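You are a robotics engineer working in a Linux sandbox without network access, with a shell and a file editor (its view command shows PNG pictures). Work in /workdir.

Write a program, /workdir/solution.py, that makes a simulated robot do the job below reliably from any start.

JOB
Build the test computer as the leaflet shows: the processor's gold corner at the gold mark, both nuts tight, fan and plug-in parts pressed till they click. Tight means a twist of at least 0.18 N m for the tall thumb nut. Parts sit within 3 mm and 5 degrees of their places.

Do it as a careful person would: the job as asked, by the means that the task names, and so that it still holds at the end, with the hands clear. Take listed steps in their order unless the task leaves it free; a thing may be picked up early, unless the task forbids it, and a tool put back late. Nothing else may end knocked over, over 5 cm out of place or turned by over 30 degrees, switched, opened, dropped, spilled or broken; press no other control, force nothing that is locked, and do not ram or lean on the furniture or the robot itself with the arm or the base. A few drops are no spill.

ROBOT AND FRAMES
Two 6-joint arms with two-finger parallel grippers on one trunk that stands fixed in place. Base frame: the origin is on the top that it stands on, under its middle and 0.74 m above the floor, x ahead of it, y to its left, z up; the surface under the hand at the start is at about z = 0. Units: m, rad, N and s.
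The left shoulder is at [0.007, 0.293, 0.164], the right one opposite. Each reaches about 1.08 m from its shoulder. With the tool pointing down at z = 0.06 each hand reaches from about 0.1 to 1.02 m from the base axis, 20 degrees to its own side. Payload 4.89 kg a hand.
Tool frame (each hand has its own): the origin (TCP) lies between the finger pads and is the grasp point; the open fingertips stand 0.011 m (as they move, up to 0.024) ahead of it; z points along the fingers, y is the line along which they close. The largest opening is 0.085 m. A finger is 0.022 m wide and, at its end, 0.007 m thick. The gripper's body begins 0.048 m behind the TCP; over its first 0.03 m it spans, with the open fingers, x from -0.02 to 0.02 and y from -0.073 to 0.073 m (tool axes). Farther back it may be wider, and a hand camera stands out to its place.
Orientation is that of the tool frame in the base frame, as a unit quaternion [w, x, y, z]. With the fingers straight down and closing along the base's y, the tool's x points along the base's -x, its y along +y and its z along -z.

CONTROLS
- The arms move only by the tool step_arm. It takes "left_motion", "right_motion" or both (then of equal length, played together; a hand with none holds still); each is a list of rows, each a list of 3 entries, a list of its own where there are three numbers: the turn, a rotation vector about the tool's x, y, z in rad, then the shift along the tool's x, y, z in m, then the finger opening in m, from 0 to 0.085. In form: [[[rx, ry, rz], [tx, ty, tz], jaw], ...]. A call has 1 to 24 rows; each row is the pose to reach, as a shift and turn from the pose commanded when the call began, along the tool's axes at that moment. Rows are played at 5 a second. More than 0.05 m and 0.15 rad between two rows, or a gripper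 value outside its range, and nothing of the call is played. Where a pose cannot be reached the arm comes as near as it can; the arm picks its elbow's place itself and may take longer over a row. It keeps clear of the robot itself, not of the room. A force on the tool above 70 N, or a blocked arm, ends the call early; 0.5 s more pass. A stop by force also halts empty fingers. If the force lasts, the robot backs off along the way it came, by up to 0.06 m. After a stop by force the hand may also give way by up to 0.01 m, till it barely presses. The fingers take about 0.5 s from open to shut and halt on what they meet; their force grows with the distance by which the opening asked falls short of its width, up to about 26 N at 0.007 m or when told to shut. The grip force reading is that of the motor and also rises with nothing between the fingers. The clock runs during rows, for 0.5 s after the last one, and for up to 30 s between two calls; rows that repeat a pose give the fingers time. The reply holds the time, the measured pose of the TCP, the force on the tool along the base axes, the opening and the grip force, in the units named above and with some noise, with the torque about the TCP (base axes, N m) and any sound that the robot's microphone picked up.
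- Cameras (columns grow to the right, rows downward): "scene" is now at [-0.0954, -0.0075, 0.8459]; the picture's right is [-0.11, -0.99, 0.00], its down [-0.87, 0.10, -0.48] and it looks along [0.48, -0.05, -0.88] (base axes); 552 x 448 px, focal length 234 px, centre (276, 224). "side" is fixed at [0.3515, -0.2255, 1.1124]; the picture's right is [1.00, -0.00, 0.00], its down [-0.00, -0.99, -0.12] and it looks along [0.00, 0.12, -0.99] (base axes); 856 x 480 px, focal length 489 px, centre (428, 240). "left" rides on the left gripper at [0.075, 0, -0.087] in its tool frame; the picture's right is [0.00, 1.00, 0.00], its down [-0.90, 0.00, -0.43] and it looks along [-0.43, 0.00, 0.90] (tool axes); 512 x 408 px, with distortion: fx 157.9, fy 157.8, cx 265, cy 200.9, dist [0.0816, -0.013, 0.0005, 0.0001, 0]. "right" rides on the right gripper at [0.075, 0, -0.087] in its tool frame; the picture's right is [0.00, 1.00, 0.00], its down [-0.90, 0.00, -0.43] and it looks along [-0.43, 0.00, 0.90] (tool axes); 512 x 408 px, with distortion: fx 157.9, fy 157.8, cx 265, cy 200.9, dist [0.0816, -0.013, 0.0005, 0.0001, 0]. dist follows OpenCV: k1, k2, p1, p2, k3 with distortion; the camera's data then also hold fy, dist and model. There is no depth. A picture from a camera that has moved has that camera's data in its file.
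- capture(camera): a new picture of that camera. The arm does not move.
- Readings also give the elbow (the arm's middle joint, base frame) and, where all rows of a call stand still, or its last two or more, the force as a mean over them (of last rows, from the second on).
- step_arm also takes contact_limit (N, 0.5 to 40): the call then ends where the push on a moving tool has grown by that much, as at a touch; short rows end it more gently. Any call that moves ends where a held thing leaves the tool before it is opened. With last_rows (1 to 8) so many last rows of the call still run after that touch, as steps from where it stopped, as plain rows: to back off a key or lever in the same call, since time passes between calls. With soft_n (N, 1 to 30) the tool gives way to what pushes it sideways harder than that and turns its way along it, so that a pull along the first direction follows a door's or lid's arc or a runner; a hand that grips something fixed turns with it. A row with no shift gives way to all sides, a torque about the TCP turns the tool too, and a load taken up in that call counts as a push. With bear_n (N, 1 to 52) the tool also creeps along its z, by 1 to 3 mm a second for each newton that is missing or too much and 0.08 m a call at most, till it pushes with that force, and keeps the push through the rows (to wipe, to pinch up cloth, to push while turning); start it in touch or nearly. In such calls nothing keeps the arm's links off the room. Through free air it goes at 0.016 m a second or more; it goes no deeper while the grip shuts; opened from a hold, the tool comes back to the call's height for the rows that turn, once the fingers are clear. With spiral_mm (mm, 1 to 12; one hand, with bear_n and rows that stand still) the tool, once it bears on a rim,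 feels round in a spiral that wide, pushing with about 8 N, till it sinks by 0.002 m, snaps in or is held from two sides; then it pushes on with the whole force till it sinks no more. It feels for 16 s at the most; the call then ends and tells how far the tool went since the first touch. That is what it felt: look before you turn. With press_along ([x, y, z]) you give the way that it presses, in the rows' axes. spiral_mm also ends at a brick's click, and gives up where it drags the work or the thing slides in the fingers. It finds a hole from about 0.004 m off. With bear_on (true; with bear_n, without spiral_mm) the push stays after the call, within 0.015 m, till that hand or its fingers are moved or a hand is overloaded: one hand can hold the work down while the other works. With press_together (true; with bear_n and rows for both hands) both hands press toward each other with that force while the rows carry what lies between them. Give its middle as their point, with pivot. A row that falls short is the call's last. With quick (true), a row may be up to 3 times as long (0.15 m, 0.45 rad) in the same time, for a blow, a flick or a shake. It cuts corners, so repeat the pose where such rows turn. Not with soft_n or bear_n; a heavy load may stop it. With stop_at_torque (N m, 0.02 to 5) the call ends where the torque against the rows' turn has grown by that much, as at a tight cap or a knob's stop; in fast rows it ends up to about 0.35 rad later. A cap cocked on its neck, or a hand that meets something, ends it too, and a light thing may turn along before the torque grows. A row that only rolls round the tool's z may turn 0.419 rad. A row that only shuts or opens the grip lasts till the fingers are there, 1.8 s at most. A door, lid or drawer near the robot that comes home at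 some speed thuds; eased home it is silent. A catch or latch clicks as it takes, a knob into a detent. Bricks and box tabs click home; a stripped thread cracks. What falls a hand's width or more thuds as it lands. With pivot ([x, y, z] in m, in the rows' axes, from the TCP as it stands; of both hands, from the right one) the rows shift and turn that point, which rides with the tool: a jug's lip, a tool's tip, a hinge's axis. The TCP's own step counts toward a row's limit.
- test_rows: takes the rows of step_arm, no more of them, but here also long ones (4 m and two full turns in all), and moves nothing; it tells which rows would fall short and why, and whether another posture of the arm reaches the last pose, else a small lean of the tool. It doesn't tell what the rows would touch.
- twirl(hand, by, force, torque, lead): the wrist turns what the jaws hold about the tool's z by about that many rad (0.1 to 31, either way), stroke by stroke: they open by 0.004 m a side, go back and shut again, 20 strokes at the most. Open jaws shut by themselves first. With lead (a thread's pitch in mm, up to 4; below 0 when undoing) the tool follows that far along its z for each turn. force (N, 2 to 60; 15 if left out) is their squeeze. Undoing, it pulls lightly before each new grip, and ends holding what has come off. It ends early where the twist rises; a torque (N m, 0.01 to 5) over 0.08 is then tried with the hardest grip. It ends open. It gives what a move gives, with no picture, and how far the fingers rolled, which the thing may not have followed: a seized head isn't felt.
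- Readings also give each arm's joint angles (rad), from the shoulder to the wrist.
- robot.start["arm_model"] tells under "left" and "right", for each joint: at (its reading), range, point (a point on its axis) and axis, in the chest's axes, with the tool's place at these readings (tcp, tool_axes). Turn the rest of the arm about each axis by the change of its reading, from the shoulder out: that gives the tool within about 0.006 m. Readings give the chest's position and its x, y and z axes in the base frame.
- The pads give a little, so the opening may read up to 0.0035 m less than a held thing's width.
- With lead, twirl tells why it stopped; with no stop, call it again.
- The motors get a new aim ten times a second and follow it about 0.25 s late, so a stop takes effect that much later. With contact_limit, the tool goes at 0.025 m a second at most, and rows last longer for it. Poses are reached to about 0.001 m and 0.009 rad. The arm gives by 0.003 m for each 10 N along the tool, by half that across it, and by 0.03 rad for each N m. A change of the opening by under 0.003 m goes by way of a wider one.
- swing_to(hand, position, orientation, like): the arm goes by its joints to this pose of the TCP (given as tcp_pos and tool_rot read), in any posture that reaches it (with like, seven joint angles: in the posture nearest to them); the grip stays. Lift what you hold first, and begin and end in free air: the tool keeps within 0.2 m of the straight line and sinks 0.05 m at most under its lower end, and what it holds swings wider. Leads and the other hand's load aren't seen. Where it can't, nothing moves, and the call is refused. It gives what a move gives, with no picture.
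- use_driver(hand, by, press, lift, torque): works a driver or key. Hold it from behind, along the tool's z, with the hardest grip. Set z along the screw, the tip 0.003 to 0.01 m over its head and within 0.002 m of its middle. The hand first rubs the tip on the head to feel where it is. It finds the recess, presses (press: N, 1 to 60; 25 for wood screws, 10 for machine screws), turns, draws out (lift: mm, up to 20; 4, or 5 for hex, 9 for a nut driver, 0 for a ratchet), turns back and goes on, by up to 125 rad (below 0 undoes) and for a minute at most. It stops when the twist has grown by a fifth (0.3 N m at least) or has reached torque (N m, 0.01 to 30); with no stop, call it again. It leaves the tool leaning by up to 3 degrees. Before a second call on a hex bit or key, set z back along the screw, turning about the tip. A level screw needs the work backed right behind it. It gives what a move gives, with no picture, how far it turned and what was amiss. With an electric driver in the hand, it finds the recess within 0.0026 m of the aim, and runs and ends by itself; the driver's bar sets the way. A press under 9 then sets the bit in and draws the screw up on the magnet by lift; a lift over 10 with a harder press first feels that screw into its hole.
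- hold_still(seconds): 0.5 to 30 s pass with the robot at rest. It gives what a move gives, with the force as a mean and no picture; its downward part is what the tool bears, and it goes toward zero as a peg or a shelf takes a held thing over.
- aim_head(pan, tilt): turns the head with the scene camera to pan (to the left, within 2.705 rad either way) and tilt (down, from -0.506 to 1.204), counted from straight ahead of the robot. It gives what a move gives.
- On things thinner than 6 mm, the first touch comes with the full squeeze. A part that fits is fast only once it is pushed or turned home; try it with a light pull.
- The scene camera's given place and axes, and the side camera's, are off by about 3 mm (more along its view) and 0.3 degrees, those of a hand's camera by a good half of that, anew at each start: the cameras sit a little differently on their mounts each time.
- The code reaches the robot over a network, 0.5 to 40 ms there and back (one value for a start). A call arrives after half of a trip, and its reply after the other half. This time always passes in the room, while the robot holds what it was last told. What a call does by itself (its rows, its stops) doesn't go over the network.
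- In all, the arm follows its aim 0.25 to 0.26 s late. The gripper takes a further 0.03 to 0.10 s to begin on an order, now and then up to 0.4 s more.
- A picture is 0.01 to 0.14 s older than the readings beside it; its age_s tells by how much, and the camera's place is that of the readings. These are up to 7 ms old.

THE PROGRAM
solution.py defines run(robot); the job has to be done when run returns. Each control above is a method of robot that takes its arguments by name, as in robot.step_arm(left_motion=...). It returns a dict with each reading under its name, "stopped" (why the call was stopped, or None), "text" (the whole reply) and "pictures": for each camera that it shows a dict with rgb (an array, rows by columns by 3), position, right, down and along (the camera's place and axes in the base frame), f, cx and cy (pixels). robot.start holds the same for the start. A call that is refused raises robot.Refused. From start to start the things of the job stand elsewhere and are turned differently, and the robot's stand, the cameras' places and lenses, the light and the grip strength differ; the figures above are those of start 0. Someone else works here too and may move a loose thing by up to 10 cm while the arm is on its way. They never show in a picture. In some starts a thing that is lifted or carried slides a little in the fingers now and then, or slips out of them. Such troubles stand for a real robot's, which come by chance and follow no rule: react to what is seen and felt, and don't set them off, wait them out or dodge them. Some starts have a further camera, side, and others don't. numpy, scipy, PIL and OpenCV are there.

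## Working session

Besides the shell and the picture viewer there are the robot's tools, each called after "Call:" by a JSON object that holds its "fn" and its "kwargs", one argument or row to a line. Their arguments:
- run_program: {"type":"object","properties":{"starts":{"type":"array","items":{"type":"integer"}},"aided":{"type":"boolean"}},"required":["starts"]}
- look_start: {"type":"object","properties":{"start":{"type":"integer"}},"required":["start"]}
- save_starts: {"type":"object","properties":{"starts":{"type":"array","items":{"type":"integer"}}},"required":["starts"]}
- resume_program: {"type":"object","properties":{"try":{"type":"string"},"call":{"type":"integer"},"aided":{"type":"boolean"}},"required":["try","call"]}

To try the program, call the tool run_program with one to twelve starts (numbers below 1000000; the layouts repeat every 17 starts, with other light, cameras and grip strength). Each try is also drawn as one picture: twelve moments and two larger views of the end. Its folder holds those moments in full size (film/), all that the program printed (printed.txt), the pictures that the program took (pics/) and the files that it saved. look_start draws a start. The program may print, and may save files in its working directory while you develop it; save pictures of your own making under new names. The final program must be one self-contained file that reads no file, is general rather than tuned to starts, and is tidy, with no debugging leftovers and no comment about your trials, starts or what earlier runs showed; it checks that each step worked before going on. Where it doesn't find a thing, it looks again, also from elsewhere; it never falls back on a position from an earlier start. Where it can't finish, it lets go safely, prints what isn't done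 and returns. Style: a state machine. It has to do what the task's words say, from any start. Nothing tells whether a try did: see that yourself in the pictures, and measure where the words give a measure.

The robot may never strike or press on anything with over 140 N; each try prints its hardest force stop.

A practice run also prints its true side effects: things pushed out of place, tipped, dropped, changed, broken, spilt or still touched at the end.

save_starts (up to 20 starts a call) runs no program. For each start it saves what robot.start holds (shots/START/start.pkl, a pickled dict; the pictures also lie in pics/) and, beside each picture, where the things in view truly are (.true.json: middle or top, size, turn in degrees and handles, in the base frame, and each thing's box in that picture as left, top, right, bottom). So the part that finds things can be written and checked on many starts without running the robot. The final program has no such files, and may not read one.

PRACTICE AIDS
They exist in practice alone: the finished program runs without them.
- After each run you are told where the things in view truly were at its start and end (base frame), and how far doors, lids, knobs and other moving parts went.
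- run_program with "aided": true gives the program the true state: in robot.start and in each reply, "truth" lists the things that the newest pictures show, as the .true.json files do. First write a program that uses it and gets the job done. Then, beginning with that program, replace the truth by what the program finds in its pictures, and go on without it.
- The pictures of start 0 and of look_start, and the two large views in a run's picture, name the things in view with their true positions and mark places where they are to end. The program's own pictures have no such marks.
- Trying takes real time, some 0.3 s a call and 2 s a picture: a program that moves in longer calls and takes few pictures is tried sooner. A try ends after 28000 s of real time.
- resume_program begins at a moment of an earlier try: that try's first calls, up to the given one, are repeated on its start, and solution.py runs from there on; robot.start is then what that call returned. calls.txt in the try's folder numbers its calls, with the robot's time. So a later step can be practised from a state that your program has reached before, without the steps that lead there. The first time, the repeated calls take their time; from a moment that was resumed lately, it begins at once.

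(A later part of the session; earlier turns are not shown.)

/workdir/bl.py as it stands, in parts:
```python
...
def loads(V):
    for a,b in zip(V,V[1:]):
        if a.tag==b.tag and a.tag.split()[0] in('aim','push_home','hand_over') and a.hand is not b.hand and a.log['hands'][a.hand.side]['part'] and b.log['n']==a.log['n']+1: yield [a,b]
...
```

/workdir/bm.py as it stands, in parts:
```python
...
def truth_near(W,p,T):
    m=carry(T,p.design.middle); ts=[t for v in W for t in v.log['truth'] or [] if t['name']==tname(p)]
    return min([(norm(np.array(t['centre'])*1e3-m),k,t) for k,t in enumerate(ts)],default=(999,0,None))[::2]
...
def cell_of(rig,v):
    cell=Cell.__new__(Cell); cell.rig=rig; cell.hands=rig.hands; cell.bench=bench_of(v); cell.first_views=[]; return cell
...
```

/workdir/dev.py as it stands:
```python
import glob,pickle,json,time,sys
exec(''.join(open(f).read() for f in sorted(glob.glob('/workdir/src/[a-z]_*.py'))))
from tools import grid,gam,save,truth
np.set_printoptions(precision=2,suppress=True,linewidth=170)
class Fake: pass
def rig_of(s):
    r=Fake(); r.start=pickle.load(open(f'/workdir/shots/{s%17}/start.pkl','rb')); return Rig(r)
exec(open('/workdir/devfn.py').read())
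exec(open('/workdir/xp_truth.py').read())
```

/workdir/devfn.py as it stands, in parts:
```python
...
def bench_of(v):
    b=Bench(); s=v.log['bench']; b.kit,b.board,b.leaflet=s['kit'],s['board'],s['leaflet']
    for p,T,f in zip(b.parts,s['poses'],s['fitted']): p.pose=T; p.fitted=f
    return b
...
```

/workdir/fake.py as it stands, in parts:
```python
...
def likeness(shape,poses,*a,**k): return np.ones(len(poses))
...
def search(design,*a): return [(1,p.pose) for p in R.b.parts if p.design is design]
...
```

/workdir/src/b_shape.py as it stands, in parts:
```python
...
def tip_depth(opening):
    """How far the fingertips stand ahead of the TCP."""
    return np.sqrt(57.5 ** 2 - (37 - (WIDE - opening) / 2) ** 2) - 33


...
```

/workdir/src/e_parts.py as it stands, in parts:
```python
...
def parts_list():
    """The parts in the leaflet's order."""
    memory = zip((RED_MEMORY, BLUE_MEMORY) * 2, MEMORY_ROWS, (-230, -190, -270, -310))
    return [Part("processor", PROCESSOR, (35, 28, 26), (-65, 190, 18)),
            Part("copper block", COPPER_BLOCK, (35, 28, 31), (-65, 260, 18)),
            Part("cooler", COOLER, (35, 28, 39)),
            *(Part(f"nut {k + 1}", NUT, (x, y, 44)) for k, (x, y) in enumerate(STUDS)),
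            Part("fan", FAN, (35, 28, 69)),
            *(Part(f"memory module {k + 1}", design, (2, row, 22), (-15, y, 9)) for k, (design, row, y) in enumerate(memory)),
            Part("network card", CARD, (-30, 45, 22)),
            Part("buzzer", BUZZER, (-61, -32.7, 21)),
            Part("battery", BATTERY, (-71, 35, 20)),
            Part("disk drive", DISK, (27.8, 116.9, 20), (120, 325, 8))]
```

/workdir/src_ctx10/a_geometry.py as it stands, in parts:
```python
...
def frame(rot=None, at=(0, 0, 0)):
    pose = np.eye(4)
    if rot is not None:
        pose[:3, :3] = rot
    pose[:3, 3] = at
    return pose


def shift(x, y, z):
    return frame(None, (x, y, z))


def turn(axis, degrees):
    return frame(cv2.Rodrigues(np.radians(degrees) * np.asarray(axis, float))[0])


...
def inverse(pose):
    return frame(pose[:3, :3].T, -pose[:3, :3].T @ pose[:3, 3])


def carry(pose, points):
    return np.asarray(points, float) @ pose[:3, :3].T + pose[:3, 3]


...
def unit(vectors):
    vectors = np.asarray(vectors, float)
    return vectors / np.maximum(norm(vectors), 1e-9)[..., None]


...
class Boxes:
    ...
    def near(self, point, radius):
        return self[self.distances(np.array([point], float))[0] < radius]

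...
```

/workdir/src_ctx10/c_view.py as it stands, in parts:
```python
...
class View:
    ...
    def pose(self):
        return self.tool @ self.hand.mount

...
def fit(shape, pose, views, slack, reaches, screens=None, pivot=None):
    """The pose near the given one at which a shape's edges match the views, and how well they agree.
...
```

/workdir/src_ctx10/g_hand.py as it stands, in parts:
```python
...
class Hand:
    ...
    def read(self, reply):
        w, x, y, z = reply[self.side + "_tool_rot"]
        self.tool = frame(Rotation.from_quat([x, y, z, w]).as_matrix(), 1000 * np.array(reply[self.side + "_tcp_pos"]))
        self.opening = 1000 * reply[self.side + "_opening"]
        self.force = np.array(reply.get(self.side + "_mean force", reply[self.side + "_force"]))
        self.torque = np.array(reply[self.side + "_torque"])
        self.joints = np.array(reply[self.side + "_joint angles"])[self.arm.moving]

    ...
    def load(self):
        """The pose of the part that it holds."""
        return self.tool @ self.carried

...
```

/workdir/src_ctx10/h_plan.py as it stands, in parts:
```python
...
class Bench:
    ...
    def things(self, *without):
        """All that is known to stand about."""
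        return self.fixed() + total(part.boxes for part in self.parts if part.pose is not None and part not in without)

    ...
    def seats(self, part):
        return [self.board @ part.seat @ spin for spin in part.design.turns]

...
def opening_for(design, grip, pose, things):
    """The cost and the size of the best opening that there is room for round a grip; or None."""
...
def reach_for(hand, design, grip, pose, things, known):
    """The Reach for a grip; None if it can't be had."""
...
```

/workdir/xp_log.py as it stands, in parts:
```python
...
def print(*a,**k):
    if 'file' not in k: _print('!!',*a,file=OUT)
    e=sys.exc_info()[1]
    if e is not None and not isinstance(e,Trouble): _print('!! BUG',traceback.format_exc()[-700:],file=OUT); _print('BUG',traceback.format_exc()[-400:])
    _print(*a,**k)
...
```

View /workdir/v/a.png

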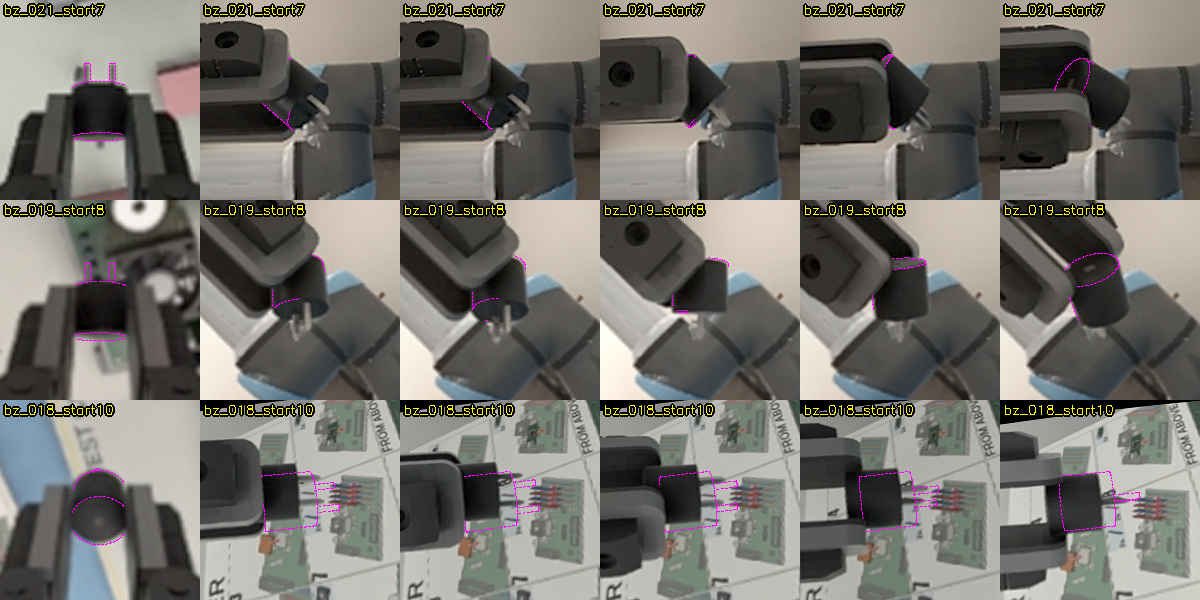

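```bash
cd /workdir && for s in 4 11 7 2; do echo == $s; grep "LEAN\|astray\|^review\|^thumb\|!!\|withdraw" runs/021_start$s/detail.txt | cut -c1-110 | sed 's/  */ /g; s/memory module /m/; s/ t[0-9]* real.*//' | tr '\n' '|'; echo; grep "seated" runs/021_start$s/detail.txt | tail -8 | cut -c1-130; done;  W=150 sh lg.sh 021_start2 "^inspect memory module 4" "^inspect net" | grep -v "^ #.* o[0-9.]*$" | head -40
```

```text
== 4
 astray 0.3 0.1| LEAN #349 release m2 {1: 0, 2: 2}| astray 1.4 1.9|thumb m2 #359| LEAN #363 thumb m2 {1: 0, 2: 0}| LEAN #365 thumb m2 {1: 0, 2: 3}| LEAN #367 thumb m2 {1: 0, 2: 0}|withdraw m3 #403|withdraw m3 #417| LEAN #429 push_home m3 {1: 0, 2: 1, 3: 3}| LEAN #432 release m3 {1: 0, 2: 1, 3: 1}|withdraw m4 #473|review #654| astray 0.2 3.3|thumb m3 #680|review #691|!! The test computer is built.|
    seated memory module 3 cred 0.91 [ 0.1 -0.3  0.2  0.2 -0.1 -0.1]  e-t[ 0.3 -0.5 -0.3] y-90 t0
    seated memory module 1 cred 1.08 [-0.1  0.2  0.4 -0.4 -0.  -0.1]  e-t[ 0.3  0.  -0.1] y-90 t0
    seated memory module 2 cred 0.78 [ 0.   0.   0.5  0.3 -0.  -0.1]  e-t[ 0.4 -0.4 -0.1] y-90 t1
    seated memory module 3 cred 1.10 [-0.  -0.1  0.5 -0.6 -0.1 -0.2]  e-t[ 0.3 -0.2 -0.1] y-90 t0
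    seated memory module 4 cred 1.13 [ 0.1  0.4  0.5  0.  -0.1  0.2]  e-t[ 0.4  0.1 -1. ] y-90 t1
    seated network card cred 0.92 [-0.3  0.2  0.2 -0.1  0.1 -0. ]  e-t[-0.1 -0.2 -0.2] y-90 t0
    seated buzzer cred 1.35 [-0.1  0.1  0.9  2.1  0.8 -0. ]  e-t[ 0.6 -0.2  0.2] y-90 t3
    seated disk drive cred 1.26 [-0.   0.3 -0.4  0.3  0.   0.1]  e-t[ 0.1 -0.7 -0.5] y-90 t0
== 11
 astray 0.4 0.1| LEAN #355 release m2 {1: 0, 2: 3}| LEAN #429 push_home m4 {1: 0, 2: 2, 3: 1, 4: 2}| LEAN #432 release m4 {1: 0, 2: 2, 3: 1, 4: 0}| LEAN #564 release buzzer {1: 2, 2: 2, 3: 1, 4: 0}| astray 0.8 0.1|thumb disk drive #642|review #652|!! The test computer is built.|
    seated disk drive cred 1.38 [ 0.1  0.2  0.1 -0.1  0.1 -0.2]  e-t[0.3 0.2 0. ] y-90 t0
    seated memory module 1 cred 1.09 [-0.1  0.3  0.5  1.1  0.1 -0.1]  e-t[ 0.5  0.5 -0.1] y-90 t1
    seated memory module 2 cred 0.87 [ 0.1  0.8  0.8  2.7  0.  -0. ]  e-t[0.6 0.6 0.2] y-90 t2
    seated memory module 3 cred 1.18 [ 0.2  0.2  0.8  0.3  0.1 -0. ]  e-t[0.8 0.6 0.2] y-90 t1
    seated memory module 4 cred 1.15 [ 0.1  0.6  1.   0.6 -0.3  0.3]  e-t[ 0.5  1.  -0.6] y-90 t0
    seated network card cred 0.90 [-0.2 -0.3  0.2 -0.1  0.1 -0. ]  e-t[ 0.1  0.2 -0.3] y-90 t0
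    seated buzzer cred 1.22 [-0.1 -0.3  1.6  1.3  0.4  0. ]  e-t[ 0.3  0.1 -0.2] y-90 t1
    seated disk drive cred 1.03 [-0.  -0.1  0.3 -0.5  0.  -0. ]  e-t[0.2 0.5 0.3] y-90 t0
== 7
withdraw m2 #362| LEAN #424 release m3 {1: 0, 2: 1, 3: 2}| LEAN #456 release m4 {1: 0, 2: 1, 3: 6, 4: 2}| astray 0.3 0.2| LEAN #568 release buzzer {1: 7, 2: 1, 3: 5, 4: 2}| astray 3.7 8.5| LEAN #618 insert buzzer {1: 5, 2: 1, 3: 5, 4: 2}|review #682| astray 2.2 0.7|thumb m1 #707| LEAN #717 thumb m1 {1: 8, 2: 1, 3: 5, 4: 2}| LEAN #718 thumb m1 {1: 5, 2: 1, 3: 5, 4: 2}| LEAN #719 thumb m1 {1: 1, 2: 1, 3: 5, 4: 2}| astray 2.4 1.0|thumb m3 #727| LEAN #735 thumb m3 {1: 1, 2: 1, 3: 0, 4: 2}| LEAN #737 thumb m3 {1: 1, 2: 1, 3: 2, 4: 2}|review #741|!! The test computer is built.|
    seated memory module 3 cred 1.15 [-0.  -0.3  0.3  1.   0.   0. ]  e-t[-0.3  0.1 -0.2] y-90 t1
    seated memory module 1 cred 1.06 [-0.1 -0.3  0.3  0.3  0.1  0.2]  e-t[ 0.5  0.2 -0.3] y-90 t1
    seated memory module 2 cred 0.94 [ 0.2  0.1  0.8  0.2 -0.3  0. ]  e-t[ 0.7  0.6 -0.7] y-90 t1
    seated memory module 3 cred 1.25 [ 0.2 -0.1  0.4  0.6 -0.  -0.1]  e-t[-0.1  0.3 -0.1] y-90 t1
    seated memory module 4 cred 0.91 [ 0.4 -0.   0.9 -2.2 -0.6  0.1]  e-t[ 0.9  0.1 -0.6] y-90 t2
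    seated network card cred 0.91 [-0.   0.2  0.2 -0.6 -0.4 -0. ]  e-t[ 0.6 -0.  -0.5] y-90 t1
    seated buzzer cred 1.37 [ 0.  -0.2  0.5  0.8 -0.1 -0. ]  e-t[ 1.1  0.6 -0.4] y-90 t0
    seated disk drive cred 1.10 [-0.3 -0.   0.4  0.3  0.4 -0.1]  e-t[ 0.1 -0.1 -0. ] y-90 t0
== 2
withdraw cooler #124| LEAN #317 push_home m1 {1: 2}| LEAN #319 release m1 {1: 0}| LEAN #349 push_home m2 {1: 0, 2: 2}| LEAN #353 release m2 {1: 0, 2: 0}| LEAN #385 push_home m3 {1: 0, 2: 0, 3: 2}|!! m4: the left hand was stopped on its way| astray 2.0 0.9|review #612| astray 0.9 2.0|thumb m2 #641| LEAN #649 thumb m2 {1: 0, 2: 2, 3: 1, 4: 0}| astray 0.7 1.8|thumb m3 #660| LEAN #669 thumb m3 {1: 0, 2: 1, 3: 3, 4: 0}| LEAN #672 thumb m3 {1: 0, 2: 1, 3: 0, 4: 0}|review #675|!! The test computer is built.|
    seated memory module 3 cred 0.81 [ 0.   0.1  0.2  0.4 -0.  -0.1]  e-t[ 0.1 -0.7 -0.2] y-90 t0
    seated memory module 1 cred 1.03 [ 0.1  0.1  0.8 -0.3 -0.1  0.1]  e-t[-0.3 -0.1  0.3] y-90 t0
    seated memory module 2 cred 0.87 [ 0.1 -0.   0.7  0.1  0.   0.1]  e-t[-0.2 -0.3  0.2] y-90 t1
    seated memory module 3 cred 1.10 [ 0.3  0.1  0.7 -0.1  0.  -0. ]  e-t[ 0.1 -0.2  0.2] y-90 t0
    seated memory module 4 cred 1.16 [ 0.4  0.4  0.7  0.5 -0.3  0.1]  e-t[ 0.1 -0.  -0.8] y-90 t0
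    seated network card cred 0.99 [-1.1  1.1  0.1 -1.2  0.3 -0.7]  e-t[-0.4  0.3 -1.4] y-90 t3
    seated buzzer cred 1.32 [ 0.  -0.2  0.6  0.4 -0.2 -0. ]  e-t[ 0.  -0.2 -0.1] y90 t0
    seated disk drive cred 1.10 [-0.3 -0.   0.5  0.3  0.5 -0. ]  e-t[-0.3 -1.   0.4] y-90 t0
inspect memory module 4 #391 t834
 cred 1.04 doubt 0.00 [215 -393.8 25.1] tilt 0 e-t[0 0.2 0.1] y-90 t2
judge memory module 4 #396 t842
 r w6 o22 c8.3+3.3 tip[4 0 31] z[-0.3 0 -0.9] y[0 -1 -0] -> r w6 o9 c8.3+7.5 tip[4 0 31] z[-0.3 0 -0.9] y[0 -1 -0]
show memory module 4 #402 t863
 #407 l [215.5 -108.1 121.7] F [0.5 0.3 -0.8] o0.0 ["left hand out of reach, approached as far as the arm can: row 20 (row 20: the arm would meet the 
!! memory module 4: the left hand was stopped on its way
recover memory module 4 #407 t884
show memory module 4 #408 t885
 load True [-0.5 0.2 0.7 -0.6 0 -0] [0.18, 0.43] e-t[-0.6 0 -0.5] y-89 t1
insert memory module 4 #415 t900
 #420 r [-0.3 0.3 7.2 0.2 0 -0] e-t[-0.7 0.2 -0.3] y-90 t0 F [0.2 0.1 -1.7] o5.7 ["TOUCH
 #423 r [-0.1 0.4 0.1 0.1 0.1 0] e-t[-0.5 0.3 -0.5] y-90 t0 F [-7.5 -0.4 16.7] {b16} o5.7 [heard: snap]
check memory module 4 #428 t924
 seated memory module 4 cred 0.72 [0.1 -0.1 0.5 0.1 -0.3 0.1] e-t[-0.3 -0.2 -1.1] y-90 t1
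```

```bash
cd /workdir && grep -h -A1 "^plan memory" runs/021_start{2,14,4}/detail.txt runs/020_start9/detail.txt | grep -v "^--" | sed 's/  */ /g; s/\. / /g' | paste - - | cut -c1-190; cat > a2.py <<'E'
exec(open('/workdir/dev.py').read())
V,rig,d=load('021_start2')
v=next(v for v in V if v.tag=='approach memory module 4'); b=bench_of(v); p=b.parts[9]; things=b.things(p)
for g in p.design.grips:
    if g.cost>8.4: break
    if g.pose[2,2]>-0.9 or abs(carry(g.pose,[0,0,tip_depth(g.width)])[0])>25: continue
    o=opening_for(p.design,g,b.seats(p)[0],things)
    if o: print('%.1f'%g.cost,carry(g.pose,[0,0,tip_depth(g.width)]),g.pose[:3,2],o,[ [reach_for(h,p.design,g,T,things,{}) is not None for T in (p.pose,b.seats(p)[0])] for h in rig.hands])
E
python3 a2.py
```

```text
plan memory module 1 #295 t657 real1357	 r w6 o22 c6.6+2.7 tip[ 3 0 29.] z[-0.3 0 -0.9] y[0 1 0.] -> r w6 o22 c6.6+3.4 tip[ 3 0 29.] z[-0.3 0 -0.9] y[0 1 0.] 
plan memory module 2 #328 t713 real1413	 r w6 o22 c8.3+2.6 tip[ 4 0 31.] z[-0.3 0 -0.9] y[0 1 0.] -> r w6 o9 c8.3+7.4 tip[ 4 0 31.] z[-0.3 0 -0.9] y[0 1 0.] 
plan memory module 3 #365 t784 real1489	 r w6 o22 c8.3+2.9 tip[ 4 0 31.] z[-0.3 0 -0.9] y[0 1 0.] -> r w6 o9 c8.3+7.3 tip[ 4 0 31.] z[-0.3 0 -0.9] y[0 1 0.] 
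plan memory module 4 #396 t842 real1548	 r w6 o22 c8.3+3.3 tip[ 4 0 31.] z[-0.3 0 -0.9] y[ 0 -1 -0.] -> r w6 o9 c8.3+7.5 tip[ 4 0 31.] z[-0.3 0 -0.9] y[ 0 -1 -0.] 
plan memory module 1 #448 t918 real1587	 r w6 o22 c6.6+2.5 tip[ 3 0 29.] z[-0.3 0 -0.9] y[0 1 0.] -> r w6 o22 c6.6+3.6 tip[ 3 0 29.] z[-0.3 0 -0.9] y[0 1 0.] 
plan memory module 2 #488 t990 real1651	 r w6 o22 c9.2+1.6 tip[18 0 27.] z[ 0 0 -1.] y[0 1 0.] -> r w6 o9 c9.2+6.6 tip[18 0 27.] z[ 0 0 -1.] y[0 1 0.] 
plan memory module 3 #525 t1053 real1719	 r w6 o22 c8.3+2.7 tip[ 4 0 31.] z[-0.3 0 -0.9] y[0 1 0.] -> r w6 o9 c8.3+7.5 tip[ 4 0 31.] z[-0.3 0 -0.9] y[0 1 0.] 
plan memory module 4 #621 t1211 real1916	 r w6 o22 c8.3+2.8 tip[ 4 0 31.] z[-0.3 0 -0.9] y[0 1 0.] -> r w6 o9 c8.3+7.4 tip[ 4 0 31.] z[-0.3 0 -0.9] y[0 1 0.] 
plan memory module 1 #290 t636 real1357	 r w6 o22 c2.3+2.0 tip[ 0 0 16.] z[ 0 0 -1.] y[0 1 0.] -> r w6 o22 c2.3+2.4 tip[ 0 0 16.] z[ 0 0 -1.] y[0 1 0.] 
plan memory module 2 #321 t684 real1410	 r w6 o22 c5.2+1.8 tip[-0 0 27.] z[ 0 0 -1.] y[0 1 0.] -> r w6 o9 c5.2+6.8 tip[-0 0 27.] z[ 0 0 -1.] y[0 1 0.] 
plan memory module 3 #375 t770 real1504	 r w6 o22 c5.2+1.5 tip[-0 0 27.] z[ 0 0 -1.] y[0 1 0.] -> r w6 o9 c5.2+6.7 tip[-0 0 27.] z[ 0 0 -1.] y[0 1 0.] 
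plan memory module 4 #446 t877 real1629	 r w6 o22 c8.3+2.6 tip[ 4 0 31.] z[-0.3 0 -0.9] y[0 1 0.] -> r w6 o9 c8.3+7.6 tip[ 4 0 31.] z[-0.3 0 -0.9] y[0 1 0.] 
plan memory module 1 #308 t604 real690	 r w6 o22 c2.3+2.1 tip[ 0 0 16.] z[ 0 0 -1.] y[0 1 0.] -> r w6 o22 c2.3+2.0 tip[ 0 0 16.] z[ 0 0 -1.] y[0 1 0.] 
plan memory module 2 #345 t658 real741	 r w6 o22 c5.2+1.6 tip[-0 0 27.] z[ 0 0 -1.] y[0 1 0.] -> r w6 o9 c5.2+6.4 tip[-0 0 27.] z[ 0 0 -1.] y[0 1 0.] 
plan memory module 3 #374 t702 real789	 r w6 o22 c5.2+1.9 tip[-0 0 27.] z[ 0 0 -1.] y[0 1 0.] -> r w6 o9 c5.2+6.3 tip[-0 0 27.] z[ 0 0 -1.] y[0 1 0.] 
plan memory module 4 #429 t777 real882	 r w6 o22 c9.2+2.1 tip[18 0 27.] z[ 0 0 -1.] y[0 1 0.] -> r w6 o9 c9.2+6.2 tip[18 0 27.] z[ 0 0 -1.] y[0 1 0.] 
5.2 [-0.   0.  27.2] [ 0.  0. -1.] (np.float64(6.009216589861755), np.float64(9.3)) [[False, False], [False, True]]
5.2 [-0.   0.  27.2] [ 0.  0. -1.] (np.float64(6.009216589861758), np.float64(9.3)) [[False, False], [False, True]]
7.3 [-0.   0.  29.2] [ 0.  0. -1.] (np.float64(6.009216589861795), np.float64(9.3)) [[False, False], [False, True]]
7.3 [-0.   0.  29.2] [ 0.  0. -1.] (np.float64(6.009216589861798), np.float64(9.3)) [[False, False], [False, True]]
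8.3 [-3.98  0.   31.04] [ 0.34  0.   -0.94] (np.float64(6.009216589861791), np.float64(9.3)) [[False, False], [False, False]]
8.3 [-3.98  0.   31.04] [ 0.34  0.   -0.94] (np.float64(6.009216589861791), np.float64(9.3)) [[False, False], [False, False]]
8.3 [ 3.98  0.   31.04] [-0.34  0.   -0.94] (np.float64(6.009216589861782), np.float64(9.3)) [[False, False], [False, True]]
8.3 [ 3.98  0.   31.04] [-0.34  0.   -0.94] (np.float64(6.009216589861785), np.float64(9.3)) [[False, True], [True, True]]
```

```bash
cd /workdir && cat bl.py; python3 - <<'E'
import glob,re,collections
S=collections.defaultdict(list)
for f in sorted(glob.glob('/workdir/runs/0[12]*/detail.txt')):
    if int(f.split('/')[3][:3])<17: continue
    L=open(f).read().split('\n'); g=None
    for k,l in enumerate(L):
        if l.startswith('plan memory'):
            m=re.search(r'-> \w w6 o\d+ c([\d.]+)',L[k+1]); g=m and m.group(1); 
            if g: S[g].append([0,0,None])
        elif l.startswith('next_part'): g=None
        elif g and l.startswith('withdraw'): S[g][-1][0]+=1
        elif g and l.startswith('thumb'): S[g][-1][1]+=1
        elif g and l.startswith('    load') and S[g][-1][2] is None:
            m=re.search(r'e-t\[(.*?)\] y-?\d+ t(\d+)',l); S[g][-1][2]=m and round(abs(float(m.group(1).split()[1])),1)
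for g,v in S.items(): print(g,len(v),'withdraws',[a[0] for a in v],'thumbs',sum(a[1] for a in v),'yerr',[a[2] for a in v])
E
```

```text
"""in-hand measurement, tight against loose rocking"""
exec(open('/workdir/bm.py').read().split("if __name__")[0])
def loads(V):
    for a,b in zip(V,V[1:]):
        if a.tag==b.tag and a.tag.split()[0] in('aim','push_home','hand_over') and a.hand is not b.hand and a.log['hands'][a.hand.side]['part'] and b.log['n']==a.log['n']+1: yield [a,b]
if __name__=='__main__':
 for run in sys.argv[1:]:
  V,rig,d=load(run)
  for views in loads(V):
    if not any(k in views[0].tag for k in('memory','card','disk')): continue
    cell=cell_of(rig,views[0]); s=views[0].log['hands'][views[0].hand.side]; p=next(p for p in cell.bench.parts if p.name==s['part']); design=p.design
    tool=views[0].tool; pivot=tool@shift(0,0,tip_depth(s['opening'])-4); known=tool@s['carried']; screens=cell.bench.things().near(pivot[:3,3],200); out=[]
    for rock in (.25,5):
        slid=climb(design.shape,[known[None]],views,(4,.2,4,max(.5,rock),8,.5),pivot=carry(inverse(known),pivot[:3,3]),axes=tool[:3,:3])[0][1]
        pose,ag=max((fit(design.shape,pose,views,(1.5,.4,1.5,rock,3,1),(4,2,1.5,1.2),screens,pivot) for pose in (known,slid)),key=lambda p:p[1])
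        dist,t=truth_near(views,p,pose)
        out.append('ag %.2f lk %.2f roll %4.1f e%s'%(ag,likeness(design.shape,pose[None],views,screens=screens)[0],untwist(inverse(pivot)@pose@inverse(known)@pivot)[3],(carry(pose,design.middle)-np.array(t['centre'])*1e3).round(1) if t else ''))
    tw=''
    if 'memory' in p.name:
        f=pose@shift(0,0,19.5)@turn(Y,180)@shift(0,0,-19.5); tw='twin %.2f'%likeness(design.shape,f[None],views,screens=screens)[0]
    print(run[:11],views[0].log['n'],views[0].tag[:4],p.name[:3],*out,'t',t and t['tilt'],tw,flush=True)
4.7 4 withdraws [0, 0, 3, 0] thumbs 0 yerr [0.6, 0.4, 0.0, 0.3]
5.2 25 withdraws [0, 0, 0, 0, 0, 0, 0, 0, 1, 0, 0, 0, 0, 0, 1, 0, 0, 0, 1, 0, 0, 0, 2, 1, 0] thumbs 4 yerr [0.4, 0.2, 0.1, 1.1, 0.2, 0.3, 0.6, 0.2, 2.0, 0.5, 0.1, 0.4, 0.8, 0.1, 0.5, 0.5, 0.3, 0.5, 0.1, 0.5, 0.4, 0.2, 0.4, 0.6, 0.1]
8.3 21 withdraws [0, 0, 0, 0, 0, 0, 0, 0, 0, 0, 0, 0, 0, 0, 0, 4, 6, 0, 0, 0, 1] thumbs 2 yerr [0.3, 0.0, 0.7, 0.3, 0.5, 0.6, 0.3, None, 1.0, None, 0.5, 0.3, 0.1, 0.5, 0.9, 0.1, 2.3, 0.6, 0.3, 0.0, 0.7]
2.3 9 withdraws [0, 0, 0, 0, 1, 0, 0, 0, 0] thumbs 0 yerr [0.1, 0.4, 0.2, 0.2, 0.4, 0.6, 0.3, 0.3, 0.3]
9.2 8 withdraws [0, 0, 0, 0, 0, 0, 0, 0] thumbs 1 yerr [0.1, 0.3, 0.3, 0.4, 0.5, 0.9, 0.6, 0.6]
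10.9 1 withdraws [1] thumbs 0 yerr [0.5]
7.0 4 withdraws [0, 0, 0, 0] thumbs 0 yerr [None, None, 0.2, 0.4]
7.3 1 withdraws [3] thumbs 0 yerr [2.6]
1.6 3 withdraws [0, 0, 0] thumbs 0 yerr [None, 0.2, None]
5.5 1 withdraws [0] thumbs 0 yerr [None]
15.5 1 withdraws [1] thumbs 0 yerr [0.1]
27.3 1 withdraws [0] thumbs 1 yerr [None]
6.6 2 withdraws [0, 0] thumbs 0 yerr [0.1, 0.3]
3.0 1 withdraws [0] thumbs 0 yerr [0.5]
```

```bash
cd /workdir && cat bm.py | head -40; OMP_NUM_THREADS=1 timeout 550 python3 bl.py 021_start14 | grep "aim mem" | cut -c1-150
```

```text
"""collect true and phantom recognitions from logged runs"""
exec(open('/workdir/dev.py').read())
NAMES={'processor':'salvaged processor','copper block':'copper block','cooler':'finned cooler','nut':'tall thumb nut','fan':'cooling fan','memory module':'memory module','network card':'network card','buzzer':'buzzer','battery':'backup battery','disk drive':'disk drive'}
def tname(p): return NAMES[p.name.rstrip(' 1234')]
def truth_near(W,p,T):
    m=carry(T,p.design.middle); ts=[t for v in W for t in v.log['truth'] or [] if t['name']==tname(p)]
    return min([(norm(np.array(t['centre'])*1e3-m),k,t) for k,t in enumerate(ts)],default=(999,0,None))[::2]
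def pairs(V):
    out=[]
    for a,b in zip(V,V[1:]):
        if a.tag==b.tag and a.tag.startswith('inspect') and not (out and out[-1][1] is a): out.append((a,b))
    return out
def cell_of(rig,v):
    cell=Cell.__new__(Cell); cell.rig=rig; cell.hands=rig.hands; cell.bench=bench_of(v); cell.first_views=[]; return cell
if __name__=='__main__':
  for run in sys.argv[1:]:
    V,rig,d=load(run); out=[]; seen=[]
    for W in pairs(V):
        W=list(W); cell=cell_of(rig,W[0]); p=next(p for p in cell.bench.parts if p.name==W[0].tag[8:]); here=p.middle
        others=[] if cell.bench.stowed(p,p.pose) else cell.guesses(p,W,grid_of(p.middle,20,20),.03,False)[:2]
        m,T=cell.measure_near(p,p.pose,W,others); dist,t=truth_near(W,p,T)
        out.append((W[0].log['n'],cell.bench.parts.index(p),T,m,dist,t))
        if all(norm(here-s)>25 for s in seen):
            seen.append(here)
            for k in CHANCE.choice((0,1,2,3,5,6,7,10,11,12,13),3,replace=False):
                cell=cell_of(rig,W[0]); q=cell.bench.parts[k]
                if q.pose is not None and norm(q.middle-here)<130 or q.design is p.design: continue
                q.pose=None; q.fitted=False
                for G in cell.guesses(q,W,grid_of(here,55,55),.05,False)[:1]:
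                    m,T=cell.measure_near(q,G,W); dist,t=truth_near(W,q,T); out.append((W[0].log['n'],k,T,m,dist,t))
    pickle.dump(out,open(f'/workdir/bm/{run}.pkl','wb')); print(run,len(out),flush=True)
```

```bash
cd /workdir && cat > a6.py <<'E'
exec(open('/workdir/bl.py').read().split("if __name__=='__main__':\n for run")[0])
for run in sys.argv[1:]:
  V,rig,d=load(run)
  for views in loads(V):
    if not views[0].tag.startswith('aim memory'): continue
    cell=cell_of(rig,views[0]); s=views[0].log['hands'][views[0].hand.side]; p=next(p for p in cell.bench.parts if p.name==s['part']); design=p.design
    tool=views[0].tool; pivot=tool@shift(0,0,tip_depth(s['opening'])-4); known=tool@s['carried']; screens=cell.bench.things().near(pivot[:3,3],200); out=[]
    pv=frame(known[:3,:3],pivot[:3,3])
    for roll in (-9,-6,-3,0,3,6,9):
        start=pv@turn(X,roll)@inverse(pv)@known
        pose,ag=fit(design.shape,start,views,(1.5,.4,1.5,.3,3,1),(4,2,1.5,1.2),screens,pv)
        dist,t=truth_near(views,p,pose)
        out.append('%.2f/%.2f(%4.1f)'%(ag,likeness(design.shape,pose[None],views,screens=screens)[0],(carry(pose,design.middle)-np.array(t['centre'])*1e3)[1] if t else 99))
    print(views[0].log['n'],p.name[-1],*out,'t',t and t['tilt'],unit(views[1].eye-known[:3,3]).round(1),flush=True)
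E
OMP_NUM_THREADS=1 timeout 550 python3 a6.py 021_start14
```

```text
469 1 0.49/0.88(-2.4) 0.50/0.99(-1.1) 0.61/1.19(-0.4) 0.67/1.21( 0.3) 0.61/1.12( 1.0) 0.51/0.98( 1.7) 0.45/0.66( 2.8) t 0 [0.2 0.8 0.6]
500 2 0.53/0.39(-2.1) 0.51/0.41(-1.1) 0.61/0.62(-0.4) 0.70/0.75( 0.5) 0.66/0.63( 1.2) 0.54/0.47( 1.9) 0.55/0.28( 3.0) t 0 [0.2 0.8 0.6]
535 3 0.54/0.79(-1.2) 0.65/0.94(-0.3) 0.67/0.96( 0.4) 0.63/0.87( 1.3) 0.65/0.97( 2.2) 0.64/0.85( 3.2) 0.63/0.93( 4.1) t 3 [0.2 0.8 0.6]
548 3 0.61/0.85(-2.0) 0.58/0.89(-1.5) 0.56/0.92(-0.3) 0.66/1.08( 0.5) 0.70/1.03( 1.5) 0.67/0.94( 2.2) 0.63/0.96( 3.1) t 0 [0.2 0.8 0.6]
565 3 0.51/0.72(-1.5) 0.56/0.85(-0.5) 0.63/0.91( 0.3) 0.63/0.90( 1.1) 0.63/0.91( 2.1) 0.62/0.83( 2.9) 0.59/0.90( 3.8) t 2 [0.2 0.8 0.6]
582 3 0.57/0.82(-2.4) 0.62/0.86(-1.7) 0.58/0.93(-0.7) 0.66/1.04( 0.1) 0.71/0.98( 1.1) 0.64/0.90( 1.8) 0.63/0.98( 2.8) t 1 [0.2 0.8 0.6]
599 3 0.54/0.75(-1.8) 0.56/0.85(-0.9) 0.66/0.97( 0.2) 0.66/1.01( 0.8) 0.67/0.98( 1.6) 0.63/0.89( 2.5) 0.60/0.82( 3.4) t 2 [0.2 0.8 0.6]
636 4 0.72/0.56(-0.2) 0.68/0.56(-0.4) 0.58/0.48( 1.0) 0.65/0.61( 2.2) 0.64/0.57( 2.8) 0.57/0.49( 4.0) 0.55/0.51( 4.8) t 6 [0.2 0.8 0.6]
652 4 0.69/0.57( 0.5) 0.58/0.49( 1.7) 0.66/0.63( 2.5) 0.69/0.64( 3.3) 0.64/0.56( 4.0) 0.54/0.44( 5.0) 0.53/0.51( 6.0) t 8 [0.2 0.8 0.6]
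666 4 0.65/0.54(-0.3) 0.58/0.44(-0.2) 0.62/0.56( 1.7) 0.66/0.61( 2.5) 0.61/0.53( 3.4) 0.53/0.45( 4.2) 0.51/0.36( 5.0) t 8 [0.2 0.8 0.6]
679 4 0.63/0.55(-1.3) 0.70/0.59(-0.8) 0.64/0.53(-0.2) 0.66/0.56( 1.0) 0.69/0.60( 1.8) 0.61/0.51( 2.6) 0.57/0.57( 3.5) t 5 [0.2 0.8 0.6]
695 4 0.68/0.53(-0.5) 0.71/0.54(-0.1) 0.58/0.48( 0.9) 0.61/0.55( 1.9) 0.64/0.54( 2.7) 0.57/0.46( 3.6) 0.54/0.50( 4.5) t 5 [0.2 0.8 0.6]
709 4 0.51/0.50(-1.6) 0.66/0.60(-0.6) 0.74/0.62( 0.0) 0.67/0.56( 0.8) 0.61/0.57( 1.9) 0.60/0.52( 2.8) 0.60/0.53( 3.6) t 3 [0.2 0.8 0.6]
730 4 0.55/0.40(-2.5) 0.57/0.49(-1.5) 0.68/0.55(-0.6) 0.74/0.61( 0.1) 0.68/0.59( 0.9) 0.58/0.50( 1.8) 0.57/0.53( 2.9) t 0 [0.2 0.8 0.6]
```

```bash
cd /workdir && wc -l src/*.py && ls && ls runs | tail -20
```

```text
   178 src/a_geometry.py
   192 src/b_shape.py
   200 src/c_view.py
   135 src/d_models.py
   166 src/e_parts.py
   185 src/f_find.py
   279 src/g_hand.py
   370 src/h_plan.py
   314 src/i_cell.py
   515 src/k_job.py
  2534 total
MR.pkl
a1.py
a2.py
a3.py
a4.py
a5.py
a6.py
ba.py
base0.py
bf.py
bl.py
bm
bm.py
bm2.py
bm3.py
bm4.py
bm5.py
cal0.pkl
close.pkl
dbg.py
dev.py
devfn.py
e1.py
e2.py
e3.py
e4.py
ed.py
fake.py
found_0.pkl
found_10.pkl
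lg.sh
lg2.py
m1.py
m2.py
m3.py
m4.py
m5.py
m6.py
m7.py
mk.sh
pics
q1.py
q10.py
q2.py
q3.py
q4.py
q5.py
q6.py
q7.py
q8.py
q9.py
r1.py
r2.py
r3.py
r4.py
r5.py
runs
s1.py
s2.py
s3.py
shots
slips.py
solution.py
src
src_ctx10
src_ctx3
src_ctx4
src_ctx5
src_ctx7
start0
t2.py
t_find.py
t_plan.py
tools.py
truths.pkl
u1.py
u2.py
u3.py
u4.py
u5.py
u6.py
u7.py
u8.py
v
w1.py
w2.py
w3.py
w4.py
w5.py
w6.py
w7.py
w8.py
xp1.py
xp2.py
xp3.py
xp4.py
xp5.py
xp6.py
xp7.py
xp_common.py
xp_log.py
xp_truth.py
y1.py
y2.py
y3.py
z1.py
z2.py
z3.py
z4.py
z5.py
z6.py
z7.py
z8.py
z9.py
021_start5
021_start7
bz_013_start10
bz_013_start13
bz_013_start2
bz_013_start6
bz_017_start10
bz_018_start10
bz_018_start2
bz_018_start6
bz_019_start3
bz_019_start8
bz_020_start1
bz_020_start12
bz_020_start9
bz_021_start11
bz_021_start14
bz_021_start2
bz_021_start4
bz_021_start7
```

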